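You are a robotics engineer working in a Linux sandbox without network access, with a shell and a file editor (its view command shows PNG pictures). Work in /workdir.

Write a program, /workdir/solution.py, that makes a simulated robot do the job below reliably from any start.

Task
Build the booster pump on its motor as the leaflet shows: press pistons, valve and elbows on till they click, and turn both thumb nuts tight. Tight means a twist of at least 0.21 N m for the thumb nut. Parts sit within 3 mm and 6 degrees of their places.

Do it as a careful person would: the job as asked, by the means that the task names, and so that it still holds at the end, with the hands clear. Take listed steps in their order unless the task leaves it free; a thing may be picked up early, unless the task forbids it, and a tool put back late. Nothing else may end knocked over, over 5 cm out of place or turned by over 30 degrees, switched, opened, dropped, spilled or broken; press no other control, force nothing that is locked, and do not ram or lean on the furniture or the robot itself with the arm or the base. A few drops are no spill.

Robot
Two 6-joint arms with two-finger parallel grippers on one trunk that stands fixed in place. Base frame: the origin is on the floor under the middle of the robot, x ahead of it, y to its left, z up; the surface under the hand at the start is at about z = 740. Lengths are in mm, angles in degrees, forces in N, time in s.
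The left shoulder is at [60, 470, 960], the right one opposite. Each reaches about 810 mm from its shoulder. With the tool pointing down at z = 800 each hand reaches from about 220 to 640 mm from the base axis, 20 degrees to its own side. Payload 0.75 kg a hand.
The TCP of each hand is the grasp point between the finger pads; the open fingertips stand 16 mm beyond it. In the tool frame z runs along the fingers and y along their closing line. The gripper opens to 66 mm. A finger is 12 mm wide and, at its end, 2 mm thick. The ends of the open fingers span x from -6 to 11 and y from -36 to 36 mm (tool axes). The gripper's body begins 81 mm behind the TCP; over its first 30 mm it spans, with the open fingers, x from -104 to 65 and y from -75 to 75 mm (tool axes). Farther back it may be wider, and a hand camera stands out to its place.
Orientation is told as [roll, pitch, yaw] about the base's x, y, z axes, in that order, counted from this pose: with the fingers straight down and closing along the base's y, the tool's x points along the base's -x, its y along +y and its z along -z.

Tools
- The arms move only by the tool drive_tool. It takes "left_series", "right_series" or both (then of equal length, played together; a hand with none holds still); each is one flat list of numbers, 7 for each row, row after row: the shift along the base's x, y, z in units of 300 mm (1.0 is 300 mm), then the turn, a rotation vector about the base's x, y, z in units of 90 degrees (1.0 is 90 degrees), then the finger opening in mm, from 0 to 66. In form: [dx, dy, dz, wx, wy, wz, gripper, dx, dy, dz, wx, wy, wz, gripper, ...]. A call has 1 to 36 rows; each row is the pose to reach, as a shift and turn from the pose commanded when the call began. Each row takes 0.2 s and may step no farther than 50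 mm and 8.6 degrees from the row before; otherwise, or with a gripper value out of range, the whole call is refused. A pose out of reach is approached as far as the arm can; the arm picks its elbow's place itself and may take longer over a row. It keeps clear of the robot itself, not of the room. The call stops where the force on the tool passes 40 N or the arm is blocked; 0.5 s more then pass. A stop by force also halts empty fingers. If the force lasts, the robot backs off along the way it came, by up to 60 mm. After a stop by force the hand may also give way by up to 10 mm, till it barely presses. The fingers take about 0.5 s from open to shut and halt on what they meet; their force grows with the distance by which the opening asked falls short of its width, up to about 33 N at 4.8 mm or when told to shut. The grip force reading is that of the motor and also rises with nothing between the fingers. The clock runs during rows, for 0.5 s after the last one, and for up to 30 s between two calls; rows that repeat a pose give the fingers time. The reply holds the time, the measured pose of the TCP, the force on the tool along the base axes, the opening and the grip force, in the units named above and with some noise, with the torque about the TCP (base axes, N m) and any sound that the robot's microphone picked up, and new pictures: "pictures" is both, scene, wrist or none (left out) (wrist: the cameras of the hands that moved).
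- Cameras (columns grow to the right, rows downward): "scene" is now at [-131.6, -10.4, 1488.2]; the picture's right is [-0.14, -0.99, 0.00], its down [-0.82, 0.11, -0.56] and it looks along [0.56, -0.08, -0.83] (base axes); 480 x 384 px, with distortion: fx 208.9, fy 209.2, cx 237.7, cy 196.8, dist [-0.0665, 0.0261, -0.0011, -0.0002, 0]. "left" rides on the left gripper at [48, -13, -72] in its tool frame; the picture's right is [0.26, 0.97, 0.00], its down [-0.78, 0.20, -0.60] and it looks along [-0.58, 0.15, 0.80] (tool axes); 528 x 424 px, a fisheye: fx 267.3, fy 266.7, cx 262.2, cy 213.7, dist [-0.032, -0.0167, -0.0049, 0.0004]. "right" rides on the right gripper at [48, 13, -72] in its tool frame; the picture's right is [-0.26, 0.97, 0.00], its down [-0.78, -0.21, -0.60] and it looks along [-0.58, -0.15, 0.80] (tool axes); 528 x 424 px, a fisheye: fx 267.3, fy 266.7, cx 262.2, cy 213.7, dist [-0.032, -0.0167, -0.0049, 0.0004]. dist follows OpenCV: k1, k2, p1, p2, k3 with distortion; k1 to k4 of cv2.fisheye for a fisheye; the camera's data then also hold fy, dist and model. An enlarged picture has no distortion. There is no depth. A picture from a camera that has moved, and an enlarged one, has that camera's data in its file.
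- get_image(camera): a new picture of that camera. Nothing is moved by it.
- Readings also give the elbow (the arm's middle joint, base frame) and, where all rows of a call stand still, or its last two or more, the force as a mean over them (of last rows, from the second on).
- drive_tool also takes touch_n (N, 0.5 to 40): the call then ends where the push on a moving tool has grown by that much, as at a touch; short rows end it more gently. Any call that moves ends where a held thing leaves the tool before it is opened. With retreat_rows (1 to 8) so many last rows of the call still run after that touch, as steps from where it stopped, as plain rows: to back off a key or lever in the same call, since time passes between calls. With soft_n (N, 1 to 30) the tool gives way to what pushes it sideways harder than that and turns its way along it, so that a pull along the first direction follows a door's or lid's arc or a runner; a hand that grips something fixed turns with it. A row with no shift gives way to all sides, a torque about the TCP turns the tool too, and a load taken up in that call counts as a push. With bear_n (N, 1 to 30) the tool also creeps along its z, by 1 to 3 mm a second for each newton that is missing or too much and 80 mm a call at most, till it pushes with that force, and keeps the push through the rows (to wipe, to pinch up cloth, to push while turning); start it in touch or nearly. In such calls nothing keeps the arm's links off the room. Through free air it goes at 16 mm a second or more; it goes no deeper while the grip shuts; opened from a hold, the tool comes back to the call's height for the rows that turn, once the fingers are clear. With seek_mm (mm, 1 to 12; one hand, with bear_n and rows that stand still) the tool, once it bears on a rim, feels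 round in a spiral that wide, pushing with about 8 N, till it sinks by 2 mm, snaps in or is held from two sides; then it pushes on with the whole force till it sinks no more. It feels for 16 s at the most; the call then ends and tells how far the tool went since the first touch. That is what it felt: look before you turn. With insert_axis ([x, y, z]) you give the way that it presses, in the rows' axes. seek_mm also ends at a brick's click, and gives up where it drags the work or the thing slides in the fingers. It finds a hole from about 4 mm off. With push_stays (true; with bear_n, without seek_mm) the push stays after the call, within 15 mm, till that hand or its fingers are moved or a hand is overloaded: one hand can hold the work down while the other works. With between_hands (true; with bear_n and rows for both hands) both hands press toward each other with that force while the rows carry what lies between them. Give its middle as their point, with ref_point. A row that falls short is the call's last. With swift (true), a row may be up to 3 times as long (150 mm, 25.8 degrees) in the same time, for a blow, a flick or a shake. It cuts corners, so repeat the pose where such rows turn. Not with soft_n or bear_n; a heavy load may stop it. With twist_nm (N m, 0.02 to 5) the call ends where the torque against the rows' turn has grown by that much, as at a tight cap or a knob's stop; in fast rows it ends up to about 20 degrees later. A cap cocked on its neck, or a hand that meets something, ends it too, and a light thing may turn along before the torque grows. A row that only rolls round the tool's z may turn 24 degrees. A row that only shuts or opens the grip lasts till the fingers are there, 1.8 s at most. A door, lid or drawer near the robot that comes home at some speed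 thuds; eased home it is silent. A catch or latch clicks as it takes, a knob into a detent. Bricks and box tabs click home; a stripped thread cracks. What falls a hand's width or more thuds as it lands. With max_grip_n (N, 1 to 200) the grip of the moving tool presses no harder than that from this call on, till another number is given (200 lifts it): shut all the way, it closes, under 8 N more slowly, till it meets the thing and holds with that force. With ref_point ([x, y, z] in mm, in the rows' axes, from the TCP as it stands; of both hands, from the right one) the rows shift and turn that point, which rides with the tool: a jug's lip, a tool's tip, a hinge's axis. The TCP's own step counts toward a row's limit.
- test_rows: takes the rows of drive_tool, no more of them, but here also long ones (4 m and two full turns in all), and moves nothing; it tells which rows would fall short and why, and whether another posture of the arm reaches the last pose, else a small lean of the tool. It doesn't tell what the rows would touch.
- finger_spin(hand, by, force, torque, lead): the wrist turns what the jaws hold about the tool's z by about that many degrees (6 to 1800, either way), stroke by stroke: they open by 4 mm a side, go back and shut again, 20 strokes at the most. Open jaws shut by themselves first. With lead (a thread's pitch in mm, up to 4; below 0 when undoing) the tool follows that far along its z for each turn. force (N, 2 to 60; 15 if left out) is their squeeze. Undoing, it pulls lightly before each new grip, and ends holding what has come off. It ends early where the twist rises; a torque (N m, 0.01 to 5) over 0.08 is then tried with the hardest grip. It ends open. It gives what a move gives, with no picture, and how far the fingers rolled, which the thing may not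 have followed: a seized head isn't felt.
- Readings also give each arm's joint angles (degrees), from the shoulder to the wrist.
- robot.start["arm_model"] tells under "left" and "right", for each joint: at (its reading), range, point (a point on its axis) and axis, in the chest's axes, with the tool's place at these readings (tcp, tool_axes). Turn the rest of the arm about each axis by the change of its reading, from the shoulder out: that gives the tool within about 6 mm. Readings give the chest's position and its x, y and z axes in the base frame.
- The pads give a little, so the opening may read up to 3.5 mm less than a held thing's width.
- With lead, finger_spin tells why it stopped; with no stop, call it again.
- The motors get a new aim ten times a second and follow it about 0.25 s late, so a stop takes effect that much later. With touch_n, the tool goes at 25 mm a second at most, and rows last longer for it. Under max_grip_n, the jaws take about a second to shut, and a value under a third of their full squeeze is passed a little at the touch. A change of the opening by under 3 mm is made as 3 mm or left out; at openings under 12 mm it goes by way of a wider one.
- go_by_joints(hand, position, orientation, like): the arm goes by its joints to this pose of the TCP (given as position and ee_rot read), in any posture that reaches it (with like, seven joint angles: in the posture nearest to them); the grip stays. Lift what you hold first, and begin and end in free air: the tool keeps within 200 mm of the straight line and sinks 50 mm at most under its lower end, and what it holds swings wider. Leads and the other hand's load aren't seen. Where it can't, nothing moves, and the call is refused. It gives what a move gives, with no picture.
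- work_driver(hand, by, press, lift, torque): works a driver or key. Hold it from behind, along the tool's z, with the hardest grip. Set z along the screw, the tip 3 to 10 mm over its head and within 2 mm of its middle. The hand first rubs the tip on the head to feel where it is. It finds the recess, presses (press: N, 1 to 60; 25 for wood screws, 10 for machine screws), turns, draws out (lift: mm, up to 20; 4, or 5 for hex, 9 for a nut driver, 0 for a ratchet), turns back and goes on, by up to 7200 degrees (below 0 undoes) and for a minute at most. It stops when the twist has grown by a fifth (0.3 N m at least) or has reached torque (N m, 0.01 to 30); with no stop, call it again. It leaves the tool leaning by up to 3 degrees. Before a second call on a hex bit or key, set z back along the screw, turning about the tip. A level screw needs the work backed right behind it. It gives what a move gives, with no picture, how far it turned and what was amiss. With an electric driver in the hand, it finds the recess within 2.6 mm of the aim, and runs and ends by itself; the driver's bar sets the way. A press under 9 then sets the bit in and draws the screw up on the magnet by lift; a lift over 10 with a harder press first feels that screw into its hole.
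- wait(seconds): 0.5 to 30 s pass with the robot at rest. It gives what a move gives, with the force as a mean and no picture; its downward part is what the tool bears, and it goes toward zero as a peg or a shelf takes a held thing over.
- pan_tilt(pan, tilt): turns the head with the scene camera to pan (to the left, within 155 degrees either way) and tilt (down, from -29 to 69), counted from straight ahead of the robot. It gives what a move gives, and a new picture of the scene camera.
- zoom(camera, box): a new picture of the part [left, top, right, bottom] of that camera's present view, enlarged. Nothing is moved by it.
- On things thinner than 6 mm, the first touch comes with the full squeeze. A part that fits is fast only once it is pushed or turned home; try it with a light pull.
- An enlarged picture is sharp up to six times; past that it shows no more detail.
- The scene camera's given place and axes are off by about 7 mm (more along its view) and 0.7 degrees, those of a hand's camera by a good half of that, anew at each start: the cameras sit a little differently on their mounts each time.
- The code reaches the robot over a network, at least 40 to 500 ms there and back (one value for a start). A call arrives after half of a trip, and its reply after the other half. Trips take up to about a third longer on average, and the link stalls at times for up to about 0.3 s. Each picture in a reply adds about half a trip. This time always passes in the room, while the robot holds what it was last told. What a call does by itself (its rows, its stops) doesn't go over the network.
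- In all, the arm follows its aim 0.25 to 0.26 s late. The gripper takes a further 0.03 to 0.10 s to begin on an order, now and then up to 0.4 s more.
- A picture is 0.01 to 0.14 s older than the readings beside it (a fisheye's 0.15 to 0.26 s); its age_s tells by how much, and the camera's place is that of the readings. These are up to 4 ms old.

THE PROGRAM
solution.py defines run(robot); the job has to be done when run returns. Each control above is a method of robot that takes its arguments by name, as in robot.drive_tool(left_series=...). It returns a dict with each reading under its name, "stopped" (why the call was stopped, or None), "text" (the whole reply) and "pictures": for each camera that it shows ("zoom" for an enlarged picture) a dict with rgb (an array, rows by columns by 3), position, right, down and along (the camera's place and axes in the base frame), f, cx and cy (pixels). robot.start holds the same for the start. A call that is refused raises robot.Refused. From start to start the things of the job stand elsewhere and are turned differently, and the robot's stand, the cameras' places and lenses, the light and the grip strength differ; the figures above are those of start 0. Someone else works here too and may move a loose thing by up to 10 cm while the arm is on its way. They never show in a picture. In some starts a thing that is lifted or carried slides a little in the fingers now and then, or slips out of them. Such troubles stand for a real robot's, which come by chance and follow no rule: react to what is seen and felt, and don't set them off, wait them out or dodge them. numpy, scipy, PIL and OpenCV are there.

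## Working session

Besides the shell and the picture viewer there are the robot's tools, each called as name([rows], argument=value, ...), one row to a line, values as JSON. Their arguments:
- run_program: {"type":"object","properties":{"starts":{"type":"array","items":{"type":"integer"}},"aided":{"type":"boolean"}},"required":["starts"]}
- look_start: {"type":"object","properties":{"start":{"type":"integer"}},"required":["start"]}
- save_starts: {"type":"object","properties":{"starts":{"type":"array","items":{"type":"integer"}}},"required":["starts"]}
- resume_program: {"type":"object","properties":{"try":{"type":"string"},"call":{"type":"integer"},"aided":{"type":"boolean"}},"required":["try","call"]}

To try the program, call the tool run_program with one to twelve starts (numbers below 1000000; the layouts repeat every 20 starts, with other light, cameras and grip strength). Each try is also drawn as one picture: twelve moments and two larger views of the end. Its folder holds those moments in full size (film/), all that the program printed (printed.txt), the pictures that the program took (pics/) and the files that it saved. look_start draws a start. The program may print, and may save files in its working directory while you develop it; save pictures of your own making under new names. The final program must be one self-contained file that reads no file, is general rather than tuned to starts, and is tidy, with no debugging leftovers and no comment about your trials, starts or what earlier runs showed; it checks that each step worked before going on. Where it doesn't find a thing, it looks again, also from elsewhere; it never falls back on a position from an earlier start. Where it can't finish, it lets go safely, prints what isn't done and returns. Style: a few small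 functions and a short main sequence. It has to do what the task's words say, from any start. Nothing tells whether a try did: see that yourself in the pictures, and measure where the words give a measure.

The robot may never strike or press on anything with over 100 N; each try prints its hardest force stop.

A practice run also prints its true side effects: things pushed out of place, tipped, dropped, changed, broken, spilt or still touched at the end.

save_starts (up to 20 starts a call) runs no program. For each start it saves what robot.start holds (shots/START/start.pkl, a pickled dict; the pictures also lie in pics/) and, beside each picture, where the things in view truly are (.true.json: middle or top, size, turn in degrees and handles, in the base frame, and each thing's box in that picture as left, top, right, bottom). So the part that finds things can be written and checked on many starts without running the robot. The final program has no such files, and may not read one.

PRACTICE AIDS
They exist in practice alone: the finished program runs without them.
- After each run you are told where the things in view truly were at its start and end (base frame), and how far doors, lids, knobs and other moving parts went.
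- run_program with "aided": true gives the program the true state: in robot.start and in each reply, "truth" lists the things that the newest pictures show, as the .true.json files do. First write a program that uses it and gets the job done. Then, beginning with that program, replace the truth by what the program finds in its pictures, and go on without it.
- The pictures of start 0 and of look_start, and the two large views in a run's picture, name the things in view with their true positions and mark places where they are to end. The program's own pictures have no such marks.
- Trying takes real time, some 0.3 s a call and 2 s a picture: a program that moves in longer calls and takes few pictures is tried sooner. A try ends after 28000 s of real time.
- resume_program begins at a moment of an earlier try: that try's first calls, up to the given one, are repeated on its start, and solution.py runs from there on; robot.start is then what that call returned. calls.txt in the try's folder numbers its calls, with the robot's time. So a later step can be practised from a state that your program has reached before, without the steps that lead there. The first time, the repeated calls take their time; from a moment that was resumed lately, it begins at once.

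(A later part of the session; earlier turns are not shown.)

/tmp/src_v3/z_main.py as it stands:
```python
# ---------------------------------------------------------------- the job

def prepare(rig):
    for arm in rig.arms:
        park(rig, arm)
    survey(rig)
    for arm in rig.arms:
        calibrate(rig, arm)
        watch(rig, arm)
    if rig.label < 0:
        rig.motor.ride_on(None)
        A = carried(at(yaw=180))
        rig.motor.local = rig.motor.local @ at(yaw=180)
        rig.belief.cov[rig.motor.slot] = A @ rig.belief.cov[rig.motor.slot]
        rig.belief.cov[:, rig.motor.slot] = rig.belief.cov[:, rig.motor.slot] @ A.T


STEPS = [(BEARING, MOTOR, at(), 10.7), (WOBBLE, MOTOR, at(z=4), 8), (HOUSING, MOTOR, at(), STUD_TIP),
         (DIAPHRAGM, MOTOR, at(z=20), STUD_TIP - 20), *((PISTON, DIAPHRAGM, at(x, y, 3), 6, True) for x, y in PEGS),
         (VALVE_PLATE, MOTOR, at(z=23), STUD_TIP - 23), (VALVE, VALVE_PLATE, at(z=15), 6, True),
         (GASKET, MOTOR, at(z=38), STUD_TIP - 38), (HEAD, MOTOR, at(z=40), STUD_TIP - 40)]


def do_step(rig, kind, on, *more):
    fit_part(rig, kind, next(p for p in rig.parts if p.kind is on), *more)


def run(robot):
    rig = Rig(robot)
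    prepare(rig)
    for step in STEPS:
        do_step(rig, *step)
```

```bash
cd /workdir && cat src/h_plan.py src/i_skills.py
```

```text
# ---------------------------------------------------------------- planning

CLEAR_Z = FLANGE_Z + STUD_TIP + 20
LEANS = np.arange(0, 47, 5.)
HANDOVER_COST = 4


def joints_at(arm, T):
    return arm.linkage.inverse(T @ inv(TIP)) - arm.joints.offsets


def strain(arm, T):
    """How awkward a pose of the fingertips is for fine work; infinite where the arm is all but stretched."""
    joints = joints_at(arm, T)
    _, _, elbow, roll, bend, spin = joints
    if not within_limits(joints) or elbow < 33:
        return np.inf
    return (roll / 70) ** 2 + (spin / 130) ** 2 + (max(52 - elbow, 0) / 10) ** 2 + (max(30 - bend, 0) / 10) ** 2


def floor(rig, place):
    """The least height at which to travel over a place."""
    return np.interp(norm(place[:2] - rig.motor.T[:2, 3]), (135, 230), (CLEAR_Z, TABLE_Z + 62))


def clearance(T, opening, points):
    """How near the gripper comes to some points or its body to the table, with its fingertips at T."""
    solids, near = gripper(opening), moved(inv(T), points)
    body = min(moved(T, solid.skin)[:, 2].min() for solid in PALM) - TABLE_Z - TRAY_DEPTH - 8
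    near = near[norm(near - [0, 0, -70], axis=1) < 165]
    return min([body] + [solid.distance(near).min() for solid in solids if len(near)])


def obstacles(rig, part):
    return np.vstack([moved(other.T, other.kind.skin) for other in rig.parts if other is not part])


def cost(arm, T, rise, opening, points):
    """How badly the fingertips come down to T, with care over the last rise mm."""
    poses = T, at(z=rise) @ T
    total = max(strain(arm, each) for each in poses)
    if total == np.inf or joints_at(arm, at(z=max(floor(arm.rig, T[:3, 3]) - T[2, 3], rise) + 10) @ T)[2] < 22:
        return np.inf
    room = min(clearance(each, opening, points) for each in poses)
    return np.inf if room < .3 else total + 6 / room


def grip_pose(heading, lean, depth, wall=0):
    """The fingertips' pose in a part's frame, with their lowest corner at depth and their pads across its axis."""
    rim = np.vstack([np.linspace(FINGER[i], FINGER[j], 100) for i, j in ((4, 0), (0, 1), (1, 5))])
    rim = moved(leaning(0, lean), rim)
    ahead = rim[rim[:, 2] <= rim[:, 2].min() + 3.5, 0]
    return at(yaw=heading) @ at(-(ahead.min() + ahead.max()) / 2, wall, depth - rim[:, 2].min()) @ leaning(0, lean)


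def best_turn(arm, kind, T, grip, rise, opening, points):
    """The cost and the pose of the easiest of a part's like poses."""
    return least((cost(arm, T @ at(yaw=yaw) @ grip, rise, opening, points), T @ at(yaw=yaw))
                 for yaw in np.arange(0, 359, kind.period or 15))


def lies_flat(kind, T):
    """Whether a part is too thin to be held unless the fingertips touch what it lies on."""
    return kind.grip_z < 0 and T[2, 3] < TABLE_Z + STAND_HEIGHT - 3.5


def plan_leg(rig, part, start, goal, entry):
    """The cost, the arm and the fingertips' pose in the part's frame of the best way from start to goal."""
    kind, points, best = part.kind, obstacles(rig, part), (np.inf, None, None)
    for lean, heading, wall in itertools.product(LEANS, kind.headings, kind.walls):
        grip = grip_pose(heading, lean, 0 if lies_flat(kind, start) else kind.grip_z, wall)
        for arm in rig.arms:
            total = (lean / 30) ** 2 + (wrap(heading, 90) / 25) ** 2 * (kind.period > 90)
            for T, rise, opening in ((goal, entry + 10, kind.ajar), (start, 40, kind.ajar + 5)):
                more, turned = best_turn(arm, kind, T, grip, rise, opening, points) if total < best[0] else (np.inf, T)
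                total += more
            best = least([best, (total, arm, inv(start) @ turned @ grip)])
    return best


def free_places(rig, part):
    """Some poses on the bare mat in which a part has room, well within reach of both arms."""
    taken = KDTree(np.vstack([rig.clutter, obstacles(rig, part)[:, :2]]))
    spots, places = grid(rig.motor.T[:2, 3], 225, 15), []
    far = np.max([norm(spots - arm.linkage.shoulder[:2], axis=1) for arm in rig.arms], 0)
    for yaw in np.arange(0, part.kind.period or 1, 30):
        outline = moved(at(yaw=yaw), part.kind.skin[::1 + len(part.kind.skin) // 60])[:, :2]
        room = taken.query(spots[:, None] + outline)[0].min(1)
        merit = np.where(room > 9, 4 * np.minimum(room, 25) - far, -np.inf)
        for _ in range(2):
            if merit.max() > -np.inf:
                places.append(at(*spots[merit.argmax()], TABLE_Z, yaw))
                merit[norm(spots - places[-1][:2, 3], axis=1) < 50] = -np.inf
    return places


def plan_route(rig, part, goal, entry):
    """The arm and the grip to pick a part with and, where one grip will not do, a place to put it down on the way."""
    best = (*plan_leg(rig, part, part.T, goal, entry), None)
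    for place in free_places(rig, part) if best[0] > HANDOVER_COST + 6 else ():
        total, arm, grip = plan_leg(rig, part, part.T, place, 20)
        if total + HANDOVER_COST < best[0]:
            best = least([best, (total + HANDOVER_COST + plan_leg(rig, part, place, goal, entry)[0], arm, grip, place)])
    if best[0] == np.inf:
        raise Trouble(f"there is no way to grip the {part.kind.name}")
    return best[1:]


def travel(rig, arm, frame, T):
    """Brings a frame that rides on the hand to T, over the parts and round or over the motor."""
    start = frame.T
    if start[2, 3] < floor(rig, start[:3, 3]) - 8:
        arm.go(frame, at(z=floor(rig, start[:3, 3]) - start[2, 3]) @ start)
    over = at(z=max(floor(rig, T[:3, 3]) - T[2, 3], 0)) @ T
    arm.move(arm.swing_to(frame, over, functools.partial(floor, rig)))
    if over[2, 3] > T[2, 3]:
        arm.go(frame, T)


def viewpoint(arm, target, turn, leans, distances):
    """A pose of the fingertips from which the hand's camera looks past them at a point."""
    mount = arm.camera.seen_from(arm.fingers)[0]
    poses = [at(*target) @ leaning(arm.linkage.heading(target) + turn, lean) @ at(*-moved(mount, [0, -.28 * far, .96 * far]))
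             for far, lean in itertools.product(distances, leans)]
    return least((max(strain(arm, T), 5), T) for T in poses)[1]


def stand_at(rig, arm, T):
    if norm((T - arm.fingers.T)[:3, 3]) > 35:
        travel(rig, arm, arm.fingers, T)


def park(rig, arm):
    stand_at(rig, arm, at(380, arm.linkage.shoulder[1], 990) @ leaning(0, 10))


def watch(rig, arm):
    """Puts a hand where its camera sees the top of the pump from the side."""
    stand_at(rig, arm, viewpoint(arm, moved(rig.motor.T, [0, 0, 45]), 0, (38, 45, 52), (320, 360, 400, 450)))
# ---------------------------------------------------------------- picking and putting down

def pick(rig, arm, part, grip):
    kind, fingers, camera = part.kind, arm.fingers, arm.camera
    arm.opening = min(kind.ajar + 5, 66)
    travel(rig, arm, fingers, at(z=50 + kind.height / 2) @ part.T @ grip)
    if not rig.look(camera, part, spread((1, 1, 0), (0, 0, 4)), spread((4, 4, 1), (0, 0, 6))):
        rig.lose(part, "is not where it was")
    if kind.period < 90:
        grip = at(yaw=yaw_of(inv(part.T) @ fingers.T @ inv(grip))) @ grip
    arm.go(fingers, at(z=kind.height - kind.grip_z + 12) @ part.T @ grip)
    tips = moved(fingers.T, corners_of((0, 0, -6), (6, arm.opening / 2 + 3, 6)))
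    picture = camera.picture(np.vstack([rig.around(camera, part), tips]))
    if not rig.locate(picture, camera, part):
        rig.lose(part, "is not where it was")
    rig.locate(picture, camera, fingers)
    arm.settle(fingers, at(z=kind.height - kind.grip_z + 6) @ part.T @ grip, 2, 3)
    close_on(arm, part, part.T @ grip)
    part.ride_on(fingers)
    part.loosen(spread(.8, 1.5))
    arm.held = part
    arm.go(part, at(z=45) @ part.T)


def close_on(arm, part, T):
    """Goes down to a grip and shuts the fingers; for a flat part they first touch down beside it."""
    kind, fingers, flat = part.kind, arm.fingers, lies_flat(part.kind, part.T)
    arm.go(fingers, at(z=1 + 4 * flat) @ T)
    arm.settle(fingers, at(z=3 * flat) @ T, 1)
    rest = arm.rest()
    if flat:
        slide(arm, fingers, T, -1.5, rest)
        arm.bear(rest, 6)
    arm.grip(kind.shut)
    if flat:
        arm.relax(rest)
    if not (kind.shut or kind.width) - 4.5 < fingers.opening < kind.width + 2.5:
        raise Trouble(f"the {kind.name} is not between the fingers")


def slide(arm, frame, goal, end, rest):
    """Lowers a frame that rides on the hand to the height end over its goal, or till it meets something."""
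    height = (frame.T - goal)[2, 3]
    while (frame.T - goal)[2, 3] > end + .5 and height > end - 6 and arm.load(rest) < 6:
        height -= np.clip(((frame.T - goal)[2, 3] - end) / 2, 3, 10)
        if not arm.follow(arm.line_to(frame, at(z=height) @ goal), free=False):
            return


def lowest(part):
    """How far above its support a held part has to be let go for the fingertips to stay clear."""
    return max(0, 1 - moved(inv(part.local), FINGER[:2])[:, 2].min())


def let_go(arm, opening):
    arm.grip(opening)
    arm.held = None
    arm.go(arm.fingers, at(z=30) @ arm.fingers.T)


def check_hold(rig, arm, part):
    """Sees how a part sits in the fingers, where it may have slid."""
    if not rig.look(arm.camera, part, spread(1, 2), spread(4, 9)):
        print(f"The {part.kind.name} is hard to see in the fingers.")


def put_down(rig, arm, part, places):
    check_hold(rig, arm, part)
    points, kind = obstacles(rig, part), part.kind
    _, T = least(best_turn(arm, kind, place, inv(part.local), 30, kind.ajar, points) for place in places)
    travel(rig, arm, part, at(z=30) @ T)
    arm.settle(part, at(z=18) @ T, 2)
    rest = arm.rest()
    slide(arm, part, T, lowest(part) - 1, rest)
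    arm.relax(rest)
    part.put(None, at(*part.T[:2, 3], TABLE_Z, yaw_of(part.T)), spread((2, 2, .7), (.2, .2, 3)))
    let_go(arm, min(kind.ajar + 5, 66))


def fetch(rig, part, goal, entry):
    """Gets a part into a hand that can bring it to its goal, if need be by way of the mat; gives that arm."""
    for _ in range(3):
        arm, grip, place = plan_route(rig, part, goal, entry)
        crossing = place is not None or norm((part.T - rig.motor.T)[:2, 3]) < 200 or (arm is rig.left) == ((part.T - rig.motor.T)[1, 3] < 0)
        (park if crossing else watch)(rig, rig.other(arm))
        pick(rig, arm, part, grip)
        if place is None:
            return arm
        put_down(rig, arm, part, [place])
    raise Trouble(f"no hand can bring the {part.kind.name} to the pump")


# ---------------------------------------------------------------- fitting parts

def measure(rig, arm, part, support, goal):
    """Looks with both hands at a part and at its place; gives the cameras that saw the part, with their pictures."""
    points = np.vstack([moved(part.T, part.kind.skin), moved(goal, part.kind.skin)])
    points = corners_of((points.min(0) + points.max(0)) / 2, np.ptp(points, axis=0) / 2)
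    pictures = [(each.camera, each.camera.picture(points, 15)) for each in (arm, rig.other(arm))]
    things = [part, support] + [rig.motor] * (support is not rig.motor)
    return [(camera, picture) for camera, picture in pictures if [rig.locate(picture, camera, thing) for thing in things][0]]


def check_motor(rig, arm):
    watch(rig, arm)
    if not rig.look(arm.camera, rig.motor, spread((.15, .15, 0), (0, 0, .1)), spread((5, 5, 0), (0, 0, 4))):
        rig.lose(rig.motor, "is not where it was")


def enter(arm, part, goal, entry, rest):
    """Lowers a held part lightly, centred over its goal; gives the last readings in free air."""
    blocked, before = 0, 0
    for _ in range(16):
        *aside, height = (part.T - goal)[:3, 3]
        if entry + 1.5 < height < before - 1:
            rest = arm.rest()
        blocked, before = blocked + (arm.load(rest) > 4.5), height
        if height < entry - 2.5 or blocked > 2:
            break
        sink = max(height - entry - 2, 2.5 if norm(aside) < .7 or height < entry else .3)
        arm.nudge(part, at(z=height - min(sink, .7 * (6 - arm.load(rest)))) @ goal, .5)
    return rest


def thread_on(rig, arm, part, support, seat, entry):
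    """Brings a held part over the studs or the peg that guide it; gives its goal and the readings in free air."""
    kind, points = part.kind, obstacles(rig, part)
    total, T = best_turn(arm, kind, support.T @ seat, inv(part.local), entry + 10, kind.ajar, points)
    turned = inv(support.T) @ T

    def goal(height=0):
        return at(z=height) @ support.T @ turned

    travel(rig, arm, part, goal(entry + 26))
    for aside in [(0, 0)] * 2 + list(1.2 * compass(90)):
        part.loosen(spread(.8, 1.8))
        for height in (15, 7):
            arm.go(part, goal(entry + height))
            arm.settle(part, goal(entry + height), 2.5)
            if not measure(rig, arm, part, support, goal(entry - kind.height)):
                check_hold(rig, arm, part)
        rest = enter(arm, part, at(*aside) @ goal(), entry, arm.rest())
        if (part.T - goal())[2, 3] < entry - 2.5:
            return goal(), rest
        arm.relax(rest)
    raise Trouble(f"the {kind.name} does not go on")


def press(rig, arm, rest, most, done):
    """Presses straight down, harder and harder, till done."""
    for load in (*range(6, most, 4), most, most):
        if done():
            break
        arm.bear(rest, load)
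    arm.relax(rest)


def put_on(rig, arm, part, support, seat, entry):
    """Seats a held part and lets it go; tells whether it was felt to go home."""
    kind = part.kind
    check_hold(rig, arm, part)
    check_motor(rig, rig.other(arm))
    goal, rest = thread_on(rig, arm, part, support, seat, entry)
    end = lowest(part)

    def home():
        return rig.clicked if kind.clicks else (part.T - goal)[2, 3] < end + 1

    slide(arm, part, goal, end, rest)
    press(rig, arm, rest, 30 if kind.radius < 40 else 14, home)
    felt = rig.clicked if kind.clicks else (part.T - goal)[2, 3] < end + 2
    part.put(support, seat, spread(1, 1))
    let_go(arm, kind.ajar)
    return felt


def height_over_seat(rig, arm, part, support, seat):
    """Looks how far a part on the pump lies above its seat; None if it is not seen there."""
    part.put(support, seat @ at(z=1), spread((.8, .8, 2.5), (1, 1, 3 if part.kind.period > 90 else 8)))
    seen = measure(rig, arm, part, support, part.T)
    if part.kind.radius > 40:
        seen = [camera for camera, picture in seen
                if picture.painted(part.kind.paint, part.seen_from(camera)[0], rig.hiders(camera, part)) > .25]
    return (part.local - seat)[2, 3] if seen else None


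def push_home(rig, part):
    """Presses on a part that sits too high with the shut fingertips; gives the arm that did it."""
    top, points = moved(part.T, [0, 25 * (part.kind.radius > 40), part.kind.height]), obstacles(rig, part)
    poses = [(arm, lean, at(*top, arm.linkage.heading(top) + turn) @ grip_pose(0, lean, 0))
             for arm, lean, turn in itertools.product(rig.arms, LEANS, range(-60, 61, 20))]
    _, arm, T = least((cost(arm, T, 20, 0, points) + (lean / 15) ** 2, arm, T) for arm, lean, T in poses)
    watch(rig, rig.other(arm))
    arm.opening = 0
    travel(rig, arm, arm.fingers, at(z=25) @ T)
    arm.settle(arm.fingers, at(z=14) @ T, 2)
    arm.settle(arm.fingers, at(z=6) @ T, .8)
    rest = arm.rest()
    slide(arm, arm.fingers, T, -2, rest)
    press(rig, arm, rest, 34, lambda: rig.clicked)
    arm.go(arm.fingers, at(z=30) @ arm.fingers.T)
    arm.grip(40)
    return arm


def check_seat(rig, arm, part, support, seat, felt):
    """Makes sure that a part is on its seat, and presses it home if it is not."""
    for pushes in range(3):
        height = height_over_seat(rig, arm, part, support, seat)
        if height is None:
            watch(rig, arm)
            height = height_over_seat(rig, arm, part, support, seat)
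        if height is None and not felt:
            rig.lose(part, "is not on the pump")
        if height is None or (rig.clicked or pushes and height < 1 if part.kind.clicks else height < 1.8):
            part.expect(support, seat @ at(yaw=yaw_of(inv(seat) @ part.local)), spread((.6, .6, .15), (.1, .1, 99)))
            return
        arm = push_home(rig, part)
    raise Trouble(f"the {part.kind.name} does not go home")


def mount(rig, part, support, seat, entry):
    """Fits a part, going on from wherever it is."""
    arm, felt = rig.right, False
    if part in rig.lost or rig.motor in rig.lost:
        find(rig)
    if part in rig.lost:
        rig.lost.remove(part)
        rig.parts.append(part)
        part.parent = support
    if part.parent is None:
        arm, rig.clicked = fetch(rig, part, support.T @ seat, entry), False
        felt = put_on(rig, arm, part, support, seat, entry)
    else:
        check_motor(rig, rig.left)
        watch(rig, arm)
    check_seat(rig, arm, part, support, seat, felt)
```

```bash
cd /workdir && cat src/j_nuts.py src/z_main.py dev/hooks.py dev/build.py dev/s2.sh dev/sl.sh dev/lg.sh
```

```text
# ---------------------------------------------------------------- turning the nuts

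NUT_SEAT, THREAD, PITCH = 58, 6.6, 1
NUT_OPEN, LIGHT_GRIP = 42, 6
TIGHT = .32


def sweep(rig, arm, nut, lean):
    """The longest clockwise run of headings over which the fingers can hold a nut."""
    grip, points, low = grip_pose(0, lean, 5), obstacles(rig, nut), moved(rig.motor.T, [*nut.local[:2, 3], NUT_SEAT])
    headings = arm.linkage.heading(low) + np.arange(150, -151, -7.5)
    runs = itertools.groupby(headings, lambda heading: cost(arm, at(*low, heading) @ grip, THREAD, NUT_OPEN, points) < 9)
    return max((list(run) for free, run in runs if free), key=len, default=[])


def check_nut(rig, arm, nut):
    """Looks where a nut is now; the motor may have shifted under it."""
    nut.loosen(spread((0, 0, .15), (0, 0, 8)))
    for shift in (.3, 3):
        rig.motor.loosen(spread((shift, shift, 0), (0, 0, .7 * shift)))
        picture = arm.camera.picture(moved(nut.T, corners_of((0, 0, 0), (24, 24, 14))))
        if rig.locate(picture, arm.camera, nut):
            rig.locate(picture, arm.camera, next(part for part in rig.parts if part.kind is HEAD))
            return
    raise Trouble("the thumb nut is not where it was")


def tighten(rig, nut):
    """Runs a nut down with a light grip, which slips at the seat, then turns it on firmly till it is tight."""
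    sweeps = [(arm, lean, sweep(rig, arm, nut, lean)) for arm, lean in itertools.product(rig.arms, np.arange(0, 56, 5))]
    _, arm, lean, headings = least((lean / 3.5 - min(len(run), 28) - 99 * (len(run) > 8), arm, lean, run) for arm, lean, run in sweeps)
    if len(headings) < 5:
        raise Trouble("no hand has room to turn the thumb nut")
    fingers, grip, span = arm.fingers, grip_pose(0, lean, 5), headings[0] - headings[-1]

    def around_nut(heading, rise=0):
        return at(*nut.T[:3, 3] + [0, 0, rise], heading) @ grip

    def arc(stations, rise=0):
        return [arm.joints_for(fingers, around_nut(heading, rise)) for heading in stations]

    check_motor(rig, rig.other(arm))
    park(rig, rig.other(arm))
    arm.opening, idle, at_seat = NUT_OPEN, [.05], 0
    travel(rig, arm, fingers, around_nut(headings[0], 25))
    check_nut(rig, arm, nut)
    arm.settle(fingers, around_nut(headings[0], 16), 2.5)
    arm.go(fingers, around_nut(headings[0], 2))
    for _ in range(int(720 * THREAD / PITCH / span)):
        arm.settle(fingers, around_nut(headings[0]), 1.5, 3)
        if at_seat < 250:
            arm.grip(0, LIGHT_GRIP)
            arm.follow(arc(headings[1:], -1.5), free=False)
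            idle.append(arm.twist)
            nut.local = nut.local @ at(z=-min(.9 * PITCH * span / 360, nut.local[2, 3] - NUT_SEAT))
        elif turn_firmly(arm, arc(np.arange(headings[0], headings[-1], -3)[1:], -1.5), np.median(idle)):
            let_go(arm, NUT_OPEN)
            return
        arm.grip(NUT_OPEN)
        arm.move(arc(headings[-2::-1], -1))
        check_nut(rig, arm, nut)
        at_seat += span * (nut.local[2, 3] < NUT_SEAT + 1)
    raise Trouble("the thumb nut does not get tight")


def turn_firmly(arm, path, idle):
    """Turns in small steps with the full grip; tells whether the twist grew enough over that of a running nut."""
    arm.grip(0)
    for joints in path:
        if not arm.follow([joints], free=False):
            return False
        if arm.twist > TIGHT + max(idle, .05):
            return True
    return False
# ---------------------------------------------------------------- the job

def leaflet(facing):
    """The steps: a part's kind, what it goes on, its seat there, and how far above that it is first guided."""
    return [(BEARING, MOTOR, at(), 10.7), (WOBBLE, MOTOR, at(z=4), 8), (HOUSING, MOTOR, at(), STUD_TIP),
            (DIAPHRAGM, MOTOR, at(z=20), STUD_TIP - 20), *((PISTON, DIAPHRAGM, at(x, y, 3), 6) for x, y in PEGS),
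            (VALVE_PLATE, MOTOR, at(z=23), STUD_TIP - 23), (VALVE, VALVE_PLATE, at(z=15), 6),
            (GASKET, MOTOR, at(z=38), STUD_TIP - 38), (HEAD, MOTOR, at(z=40), STUD_TIP - 40),
            *((NUT, MOTOR, at(x, 0, NUT_SEAT + THREAD), STUD_TIP - NUT_SEAT - THREAD) for x in STUDS),
            *((ELBOW, HEAD, at(0, y, 23.3, facing), 13.7) for y in SPIGOTS)]


def get_ready(rig):
    find(rig)
    if rig.motor in rig.lost:
        raise Trouble("the motor is not to be seen")
    for arm in rig.arms:
        calibrate(rig, arm)
        watch(rig, arm)


def stand_back(rig):
    """Puts down what a hand still holds, and gets both hands clear."""
    for arm in rig.arms:
        if arm.held:
            arm.go(arm.held, at(z=30) @ arm.held.T)
            park(rig, rig.other(arm))
            put_down(rig, arm, arm.held, free_places(rig, arm.held))
        elif arm.fingers.T[2, 3] < floor(rig, arm.fingers.T[:3, 3]):
            let_go(arm, min(arm.fingers.opening + 10, 66))
    for arm in rig.arms:
        park(rig, arm)


def persist(rig, action, *arguments):
    """Does something; after trouble it stands back and tries again. Tells whether it worked."""
    for _ in range(4):
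        try:
            action(rig, *arguments)
            return True
        except Trouble as trouble:
            print(f"Trouble: {trouble}.")
            if action is not stand_back:
                persist(rig, stand_back)
    return False


def do_step(rig, kind, on, seat, entry):
    part = next(part for part in rig.parts + rig.lost if part.kind is kind and part.parent is None)
    support = next(part for part in rig.parts + rig.lost if part.kind is on)
    return persist(rig, mount, part, support, seat, entry) and (kind is not NUT or persist(rig, tighten, part))


def run(robot):
    rig = Rig(robot)
    ready = persist(rig, get_ready)
    steps = leaflet(facing=180 * (rig.label < 0))
    while ready and steps and do_step(rig, *steps[0]):
        steps.pop(0)
    persist(rig, stand_back)
    print("Not done: " + ", ".join(kind.name for kind, *_ in steps) + "." if steps else "The pump is built.")

# ================= dev hooks
import pickle, time, traceback, os, sys, io
np.set_printoptions(precision=2, suppress=True, linewidth=250)
CFG = dict(stop=99, resume=None, draw=True)
#CFG
_S = dict(calls=0, pic=None, n=0, clock=0, t0=time.time())
_log = open('log.txt', 'w', buffering=1)
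_fits = open('fits.pkl', 'wb')
def LOG(*a): print(f"[{_S['calls']}]", *a, file=_log)
def F(v, p=1): return '(' + ' '.join(f'{x:.{p}f}' for x in np.ravel(v)) + ')'
class Rec:
    def __init__(s, robot): s.r = robot; s.start = robot.start; s.Refused = robot.Refused; s.f = open('replies.pkl', 'wb'); s.dump('start', {}, robot.start)
    def dump(s, name, kw, o):
        o2 = dict(o); o2['pictures'] = {k: {**p, 'rgb': cv2.imencode('.png', np.asarray(p['rgb']), [cv2.IMWRITE_PNG_COMPRESSION, 1])[1]} for k, p in (o.get('pictures') or {}).items()}
        pickle.dump((name, kw, o2), s.f); s.f.flush()
    def __getattr__(s, name):
        def f(**kw):
            o = getattr(s.r, name)(**kw); _S['calls'] += 1; _S['clock'] = o.get('clock', _S['clock']); s.dump(name, kw, o)
            if o.get('truth'): _S['truth'] = o['truth']
            if o.get('stopped'): LOG('STOPPED', o['stopped'])
            for k in o:
                if any(w in k for w in ('sound', 'reach', 'heard', 'short', 'micro')): LOG('KEY', k, o[k])
            for l in o['text'].split('\n'):
                if any(w in l for w in ('click', 'thud', 'crack', 'slid', 'left the')): LOG('TEXT', l)
            return o
        return f
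def wrap_(owner, name, before=None, after=None):
    g = owner if isinstance(owner, dict) else None
    if g is not None and name not in g: return
    if g is None and not hasattr(owner, name): return
    orig = g[name] if g is not None else getattr(owner, name)
    def f(*a, **k):
        b = before(*a, **k) if before else None
        r = orig(*a, **k)
        if after: after(r, b, *a, **k)
        return r
    if g is not None: g[name] = f
    else: setattr(owner, name, f)
def nm(t): return t.kind.name if hasattr(t, 'kind') else type(t).__name__
def _flush():
    if _S['pic'] is not None and CFG['draw']: cv2.imwrite(f"fit_{_S['picn']:04d}.jpg", _S['im'][..., ::-1], [cv2.IMWRITE_JPEG_QUALITY, 88])
def _overlay(pic, solids, T, others):
    if pic is not _S['pic']: _S['pic'] = pic; _S['picn'] = getattr(pic, 'number', _S['calls']); _S['im'] = pic.image.clip(0, 255).astype(np.uint8)
    P, t = pic.outline(solids, T, others)
    if len(P):
        uv, n = pic.project(P, t, T); close = max(1, .2 * pic.f / T[2, 3]); d, g = pic.nearest_edges(uv, n, 2 * close)
        for u, ok in zip(uv, (g > 0) & (abs(d) < close)): cv2.circle(_S['im'], tuple((u * 16).astype(int).tolist()), 16, (0, 255, 0) if ok else (255, 0, 0), -1, cv2.LINE_AA, 4)
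    _flush(); return len(P)
wrap_(Picture, '__init__', after=lambda r, b, s, *a, **k: setattr(s, 'number', _S['calls']))
wrap_(Picture, 'fit', after=lambda r, b, s, solids, T, cov, others=(): _S.update(fit=(r, solids, T, cov, others)))
def _loc(r, b, rig, pic, cam, thing, *a, **k):
    if 'fit' not in _S: return
    fit, solids, T, cov, others = _S.pop('fit'); n = _overlay(pic, solids, fit.T, others)
    if r and hasattr(thing, 'kind'): _P(_fits).dump((pic.number, thing.kind, fit.T, fit.share, others)); _fits.flush()
    d = untwist(inv(T) @ fit.T); d[:3] = thing.T[:3, :3] @ d[:3]
    LOG(f"  fit p{pic.number} {cam.name:5} {nm(thing):13} {'ok ' if r else 'BAD'} sh {fit.share:.2f} me {fit.merit:.2f} n {n} d", F(d), 'sd', F(np.sqrt(np.diag(cov))), f'{time.time() - b:.1f}s')
wrap_(Rig, 'locate', before=lambda *a, **k: time.time(), after=_loc)
def _line(r, b, arm, frame, T, *a, **k): _S['aim'] = (frame, T)
wrap_(Arm, 'nudge', before=lambda arm, frame, T, *a: _line(0, 0, arm, frame, T)); wrap_(Arm, 'line_to', after=_line); wrap_(Arm, 'swing_to', after=_line)
def _send(r, b, arm, aims, **k):
    s = ''
    if _S.get('aim'):
        fr, T = _S.pop('aim'); s = f"{nm(fr)} to {F(T[:3, 3])} err {F((fr.T - T)[:3, 3])} rot {F(untwist(fr.T @ inv(T))[3:])}"
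    else: s = f"tips {F(arm.fingers.T[:3, 3])}"
    LOG(f"{arm.side[0].upper()} t{_S['clock']:.0f} n{len(aims)}", s, 'F', F(arm.force), 'M', arm.twist, f'g {arm.fingers.opening}', 'q', F(arm.joints.read, 0), k or '')
wrap_(Arm, 'send', after=_send)
G = globals()
wrap_(G, 'plan_leg', after=lambda r, b, rig, part, *a, **k: LOG('plan', r[1] and r[1].side, nm(part), f'{r[0]:.1f}', '' if r[2] is None else f'lean {180 - tilt_of(r[2]):.0f} heading {yaw_of(r[2] @ DOWN):.0f}'))
wrap_(G, 'height_over_seat', after=lambda r, b, rig, arm, part, support, seat: LOG('SEAT', nm(part), r if r is None else F(untwist(inv(seat) @ part.local))))
wrap_(G, 'put_on', after=lambda r, b, *a: LOG('felt', r))
wrap_(G, 'check_nut', after=lambda r, b, rig, arm, nut: LOG('nut', F(nut.local[:3, 3]), F(yaw_of(nut.local) % (360 / 14)), 'motor', F(untwist(rig.motor.T))))
wrap_(G, 'turn_firmly', after=lambda r, b, arm, path, idle: LOG('FIRM', r, arm.twist, 'idle', idle))
wrap_(G, 'adopt', after=lambda r, b, rig, pic, cam, part, T: LOG('found', cam.name, nm(part), F(part.T[:3, 3], 0), F(yaw_of(part.T), 0)))
wrap_(Picture, 'painted', after=lambda r, b, s, paint, T, others=(): others and LOG('paint', f'{r:.2f}'))
_print = print
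def print(*a, **k):
    if 'file' not in k: _print(f"[{_S['calls']}] PRINT", *a, file=_log)
    _print(*a, **k)
wrap_(G, 'calibrate', after=lambda r, b, rig, arm: LOG('offsets', F(arm.joints.offsets, 2), 'label', rig.label, 'motor', F(untwist(rig.motor.T), 1)))
for _n in 'enter slide pick thread_on let_go press measure put_down push_home tighten stand_back find'.split():
    wrap_(G, _n, before=lambda *a, _n=_n, **k: LOG('--', _n) if _n != 'travel' else None)
class _P(pickle.Pickler):
    def persistent_id(s, o):
        if isinstance(o, Rec): return 'robot'
        if isinstance(o, Kind): return 'K' + o.name
        if isinstance(o, type) and G.get(o.__name__) is o and o.__module__ == Rig.__module__: return 'C' + o.__name__
        if isinstance(o, list):
            for k in G.values():
                if isinstance(k, Kind) and k.solids is o: return 'S' + k.name
class _U(pickle.Unpickler):
    def persistent_load(s, i):
        if i == 'robot': return s.robot
        if i[0] == 'C': return G[i[1:]]
        k = next(k for k in G.values() if isinstance(k, Kind) and k.name == i[1:]); return k if i[0] == 'K' else k.solids
def checkpoint(rig, i):
    with open(f'state_{i}.pkl', 'wb') as f: _P(f).dump((rig, _S['calls']))
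    LOG(f'==== checkpoint {i} real {time.time() - _S["t0"]:.0f}s')
    for p in rig.parts:
        if p.parent is not None or p is rig.motor: LOG('     ', nm(p), F(untwist(inv(rig.motor.T) @ p.T if p is not rig.motor else p.T)))
def run(robot):
    robot = Rec(robot)
    try:
        if CFG['resume']:
            u = _U(open(f"/workdir/runs/{CFG['resume'][0]}/state_{CFG['resume'][1]}.pkl", 'rb')); u.robot = robot; rig, _S['calls'] = u.load(); first = CFG['resume'][1]
        else:
            rig = Rig(robot); first = 0
            if not persist(rig, get_ready): return
        _S['rig'] = rig
        if 'pre' in G: pre(rig)
        STEPS = leaflet(180 * (rig.label < 0))
        for i in range(min(first, len(STEPS)), len(STEPS) + 1):
            checkpoint(rig, i)
            if i >= min(CFG['stop'], len(STEPS)): break
            LOG('==== step', i, STEPS[i][0].name, f"t{_S['clock']:.0f}")
            if not do_step(rig, *STEPS[i]): print('FAILED at step', i, STEPS[i][0].name); break
        if 'extra' in G: extra(rig)
        persist(rig, stand_back)
    except Exception as e:
        LOG(traceback.format_exc()); print('EXC', repr(e)[:300])
"""python3 dev/build.py final | dev [cfg python] [extra file]"""
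import glob,sys
s=''.join(open(f).read().rstrip('\n')+'\n\n\n' for f in sorted(glob.glob('/workdir/src/*.py'))).rstrip('\n')+'\n'
if sys.argv[1]=='dev':
    s+=open('/workdir/dev/hooks.py').read().replace('#CFG','CFG.update(%s)'%(sys.argv[2] if len(sys.argv)>2 else ''))
    for f in sys.argv[3:]: s+=open(f).read()
compile(s,'solution.py','exec');open('/workdir/solution.py','w').write(s)
#!/bin/bash
grep -v "^\[[0-9]*\]       " /workdir/runs/$1*/log.txt | sed -E 's/ to \([^)]*\)//; s/ t[0-9]+//; s/   fit//; s/ +/ /g; s/ sd \(.*//; s/\{.twist.*/T/; s/\{.max_grip.*/G/; s/Fingers //; s/ rot \([^)]*\)//; s/ q \([^)]*\)//' | cut -c1-140
#!/bin/bash
# short log
/workdir/dev/lg.sh $1 $2 $3 200 | grep -v "^\[[0-9]*\]       " | grep -v "fit.*motor.* ok\|fit.*motor.* n 0" | sed -E 's/ to \([^)]*\)//; s/ t[0-9]+//; s/   fit//; s/ +/ /g' | cut -c1-130
#!/bin/bash
# lg.sh run from to : compact log
awk -v a=$2 -v b=$3 '{n=$1; gsub(/[\[\]]/,"",n); if ((n+0>=a && n+0<=b) || $1 !~ /^\[/) print}' /workdir/runs/$1*/log.txt | sed -E 's/ q \([^)]*\)//; s/ M \([^)]*\)//; s/ [0-9.]+s$//; s/\{.max_grip_n.: 200\}//; s/ sd \(.*//; s/ n[0-9]+ / /' | cut -c1-${4:-150}
```

```bash
cd /workdir && python3 dev/build.py dev
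```

```text
(no output)
```

run_program(starts=[0,5,8,12])

```text
start 0: the program ran to its end; ended at 820 s after 552 calls; force stops 0; side effects: none; picture: runs/036_start0/film.png
truly, at the start (base frame, mm): pump motor middle [400.0, 9.0, 832.0], turned -31.0 degrees; cam bearing middle [345.0, -252.0, 750.0], turned 2.0 degrees; wobble plate middle [484.0, -285.0, 752.0], turned 2.0 degrees; drive housing middle [312.0, 335.0, 754.0], turned 1.0 degrees; diaphragm middle [314.0, 231.0, 756.0], turned 1.0 degrees; valve plate middle [438.0, 337.0, 754.0], turned 1.0 degrees; head gasket middle [440.0, 233.0, 753.0], turned 1.0 degrees; pump head middle [452.0, -212.0, 762.0], turned 2.0 degrees; piston middle [293.0, -202.0, 749.0], turned -88.0 degrees; piston middle [295.0, -254.0, 749.0], turned -88.0 degrees; piston middle [297.0, -306.0, 749.0], turned -88.0 degrees; piston middle [299.0, -358.0, 749.0], turned -88.0 degrees; outlet valve middle [343.0, -200.0, 750.0], turned -88.0 degrees; thumb nut middle [347.0, -304.0, 751.0], turned 92.0 degrees; pump elbow middle [410.0, -293.0, 761.0], turned -88.0 degrees; thumb nut middle [349.0, -356.0, 751.0], turned 92.0 degrees
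truly, at the end (base frame, mm): pump motor middle [400.0, 9.0, 832.0], turned -31.0 degrees; cam bearing middle [400.0, 10.0, 858.0], turned 152.0 degrees; wobble plate middle [401.0, 9.0, 864.0], turned -31.0 degrees; drive housing middle [401.0, 9.0, 862.0], turned 149.0 degrees; diaphragm middle [401.0, 9.0, 876.0], turned -31.0 degrees; valve plate middle [401.0, 10.0, 885.0], turned -31.0 degrees; head gasket middle [438.0, 234.0, 753.0], turned 1.0 degrees; pump head middle [452.0, -212.0, 762.0], turned 2.0 degrees; piston middle [404.0, -6.0, 880.0], turned -90.0 degrees; piston middle [416.0, 13.0, 880.0], turned -178.0 degrees; piston middle [397.0, 24.0, 880.0], turned 75.0 degrees; outlet valve middle [344.0, -199.0, 750.0], turned -84.0 degrees; thumb nut middle [347.0, -304.0, 751.0], turned 92.0 degrees; pump elbow middle [410.0, -293.0, 761.0], turned -88.0 degrees; thumb nut middle [349.0, -356.0, 751.0], turned 92.0 degrees; pump elbow middle [442.0, -350.0, 761.0], turned -88.0 degrees
The outlet valve is hard to see in the fingers.
The outlet valve is hard to see in the fingers.
The outlet valve is hard to see in the fingers.
The outlet valve is hard to see in the fingers.
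The outlet valve is hard to see in the fingers.
The outlet valve is hard to see in the fingers.
The outlet valve is hard to see in the fingers.
Trouble: the right arm was stopped.
Trouble: the right arm was stopped.
Trouble: the right arm was stopped.
Trouble: the right arm was stopped.
Trouble: the right arm was stopped.
Trouble: the right arm was stopped.
Trouble: the right arm was stopped.
Trouble: the right arm was stopped.
Trouble: the right arm was stopped.
Trouble: the right arm was stopped.
Trouble: the right arm was stopped.
Trouble: the right arm was stopped.
Trouble: the right arm was stopped.
Trouble: the right arm was stopped.
Trouble: the right arm was stopped.
Trouble: the outlet valve is not on the pump.
FAILED at step 9 outlet valve

start 5: the program ran to its end; ended at 849 s after 692 calls; force stops 1, the hardest at 46 N; side effects: bp nut1 is still touched; picture: runs/036_start5/film.png
truly, at the start (base frame, mm): pump motor middle [525.0, -2.0, 832.0], turned 80.0 degrees; cam bearing middle [469.0, -264.0, 750.0], turned -3.0 degrees; wobble plate middle [605.0, -309.0, 752.0], turned -3.0 degrees; drive housing middle [441.0, 342.0, 754.0], turned -1.0 degrees; diaphragm middle [439.0, 238.0, 756.0], turned -1.0 degrees; valve plate middle [567.0, 340.0, 754.0], turned -1.0 degrees; head gasket middle [565.0, 236.0, 753.0], turned -1.0 degrees; pump head middle [578.0, -234.0, 762.0], turned -3.0 degrees; piston middle [421.0, -209.0, 749.0], turned -93.0 degrees; piston middle [419.0, -261.0, 749.0], turned -93.0 degrees; piston middle [416.0, -313.0, 749.0], turned -93.0 degrees; piston middle [413.0, -365.0, 749.0], turned -93.0 degrees; outlet valve middle [471.0, -212.0, 750.0], turned -93.0 degrees; thumb nut middle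 [466.0, -316.0, 751.0], turned 87.0 degrees; pump elbow middle [529.0, -310.0, 761.0], turned -93.0 degrees; thumb nut middle [463.0, -368.0, 751.0], turned 87.0 degrees
truly, at the end (base frame, mm): pump motor middle [519.0, -67.0, 832.0], turned 102.0 degrees; cam bearing middle [519.0, -67.0, 858.0], turned 140.0 degrees; wobble plate middle [519.0, -66.0, 864.0], turned 25.0 degrees; drive housing middle [519.0, -67.0, 862.0], turned 102.0 degrees; diaphragm middle [519.0, -68.0, 876.0], turned 102.0 degrees; valve plate middle [519.0, -67.0, 885.0], turned -78.0 degrees; head gasket middle [523.0, -69.0, 910.0], turned -83.0 degrees; pump head middle [608.0, -120.0, 767.0], turned -166.0 degrees; piston middle [506.0, -59.0, 880.0], turned -5.0 degrees; piston middle [511.0, -81.0, 880.0], turned 10.0 degrees; piston middle [532.0, -76.0, 880.0], turned 58.0 degrees; outlet valve middle [519.0, -67.0, 896.0], turned 17.0 degrees; thumb nut middle [466.0, -316.0, 751.0], turned 87.0 degrees; pump elbow middle [529.0, -310.0, 761.0], turned -93.0 degrees; thumb nut middle [407.0, 56.0, 782.0], turned 51.0 degrees; pump elbow middle [556.0, -370.0, 761.0], turned -93.0 degrees
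The outlet valve is hard to see in the fingers.
Trouble: the right arm was stopped.
Trouble: the motor is not where it was.
EXC ValueError('list.remove(x): x not in list')

start 8: the program ran to its end; ended at 1317 s after 927 calls; force stops 0; side effects: none; picture: runs/036_start8/film.png
truly, at the start (base frame, mm): pump motor middle [391.0, -68.0, 832.0], turned 163.0 degrees; cam bearing middle [347.0, -314.0, 750.0], turned 0.0 degrees; wobble plate middle [485.0, -352.0, 752.0], turned 0.0 degrees; drive housing middle [312.0, 269.0, 754.0], turned -1.0 degrees; diaphragm middle [311.0, 165.0, 756.0], turned -1.0 degrees; valve plate middle [438.0, 267.0, 754.0], turned -1.0 degrees; head gasket middle [437.0, 163.0, 753.0], turned -1.0 degrees; pump head middle [455.0, -278.0, 762.0], turned 0.0 degrees; piston middle [297.0, -262.0, 749.0], turned -90.0 degrees; piston middle [297.0, -314.0, 749.0], turned -90.0 degrees; piston middle [297.0, -366.0, 749.0], turned -90.0 degrees; piston middle [297.0, -418.0, 749.0], turned -90.0 degrees; outlet valve middle [347.0, -262.0, 750.0], turned -90.0 degrees; thumb nut middle [347.0, -366.0, 751.0], turned 90.0 degrees; pump elbow middle [410.0, -357.0, 761.0], turned -90.0 degrees; thumb nut middle [347.0, -418.0, 751.0], turned 90.0 degrees
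truly, at the end (base frame, mm): pump motor middle [390.0, -69.0, 832.0], turned 164.0 degrees; cam bearing middle [390.0, -69.0, 858.0], turned -61.0 degrees; wobble plate middle [389.0, -69.0, 864.0], turned -15.0 degrees; drive housing middle [390.0, -70.0, 862.0], turned 164.0 degrees; diaphragm middle [390.0, -70.0, 876.0], turned 164.0 degrees; valve plate middle [390.0, -70.0, 885.0], turned 164.0 degrees; head gasket middle [390.0, -69.0, 892.0], turned -16.0 degrees; pump head middle [317.0, -349.0, 762.0], turned 6.0 degrees; piston middle [382.0, -56.0, 880.0], turned -61.0 degrees; piston middle [398.0, -83.0, 880.0], turned -136.0 degrees; piston middle [404.0, -62.0, 880.0], turned -121.0 degrees; piston middle [376.0, -77.0, 880.0], turned -76.0 degrees; outlet valve middle [390.0, -70.0, 896.0], turned -42.0 degrees; thumb nut middle [350.0, -368.0, 751.0], turned 87.0 degrees; pump elbow middle [410.0, -357.0, 761.0], turned -90.0 degrees; thumb nut middle [349.0, -58.0, 918.0], turned 138.0 degrees
Trouble: the outlet valve slipped out of the fingers.
The outlet valve is hard to see in the fingers.
The outlet valve is hard to see in the fingers.
The outlet valve is hard to see in the fingers.
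Trouble: the outlet valve is not on the pump.
The outlet valve is hard to see in the fingers.
The outlet valve is hard to see in the fingers.
The outlet valve is hard to see in the fingers.
Trouble: the outlet valve is not on the pump.
The outlet valve is hard to see in the fingers.
Trouble: the right arm was stopped.
Trouble: the thumb nut slipped out of the fingers.
Trouble: the thumb nut is not where it was.
Trouble: the thumb nut is not where it was.
Trouble: the thumb nut is not where it was.
Trouble: the thumb nut is not where it was.
FAILED at step 13 thumb nut

start 12: the program ran to its end; ended at 540 s after 373 calls; force stops 0; side effects: none; picture: runs/036_start12/film.png
truly, at the start (base frame, mm): pump motor middle [519.0, -68.0, 832.0], turned 20.0 degrees; cam bearing middle [467.0, -259.0, 750.0], turned -2.0 degrees; wobble plate middle [603.0, -303.0, 752.0], turned -2.0 degrees; drive housing middle [434.0, 341.0, 754.0], turned -2.0 degrees; diaphragm middle [430.0, 237.0, 756.0], turned -2.0 degrees; valve plate middle [560.0, 336.0, 754.0], turned -2.0 degrees; head gasket middle [556.0, 232.0, 753.0], turned -2.0 degrees; pump head middle [577.0, -228.0, 762.0], turned -2.0 degrees; piston middle [419.0, -205.0, 749.0], turned -92.0 degrees; piston middle [417.0, -257.0, 749.0], turned -92.0 degrees; piston middle [415.0, -309.0, 749.0], turned -92.0 degrees; piston middle [413.0, -361.0, 749.0], turned -92.0 degrees; outlet valve middle [469.0, -207.0, 750.0], turned -92.0 degrees; thumb nut middle [465.0, -311.0, 751.0], turned 88.0 degrees; pump elbow middle [528.0, -305.0, 761.0], turned -92.0 degrees; thumb nut middle [463.0, -363.0, 751.0], turned 88.0 degrees
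truly, at the end (base frame, mm): pump motor middle [519.0, -68.0, 832.0], turned 20.0 degrees; cam bearing middle [519.0, -67.0, 858.0], turned 33.0 degrees; wobble plate middle [519.0, -68.0, 864.0], turned 20.0 degrees; drive housing middle [518.0, -70.0, 929.0], turned -163.0 degrees; diaphragm middle [430.0, 237.0, 756.0], turned -2.0 degrees; valve plate middle [560.0, 336.0, 754.0], turned -2.0 degrees; head gasket middle [556.0, 232.0, 753.0], turned -2.0 degrees; pump head middle [577.0, -228.0, 762.0], turned -2.0 degrees; piston middle [419.0, -205.0, 749.0], turned -92.0 degrees; piston middle [417.0, -257.0, 749.0], turned -92.0 degrees; piston middle [415.0, -309.0, 749.0], turned -92.0 degrees; piston middle [413.0, -361.0, 749.0], turned -92.0 degrees; outlet valve middle [469.0, -207.0, 750.0], turned -92.0 degrees; thumb nut middle [465.0, -311.0, 751.0], turned 88.0 degrees; pump elbow middle [528.0, -305.0, 761.0], turned -92.0 degrees; thumb nut middle [463.0, -363.0, 751.0], turned 88.0 degrees
Trouble: the right arm was stopped.
Trouble: the drive housing is not on the pump.
Trouble: the drive housing is not on the pump.
Trouble: the drive housing is not on the pump.
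FAILED at step 2 drive housing
```

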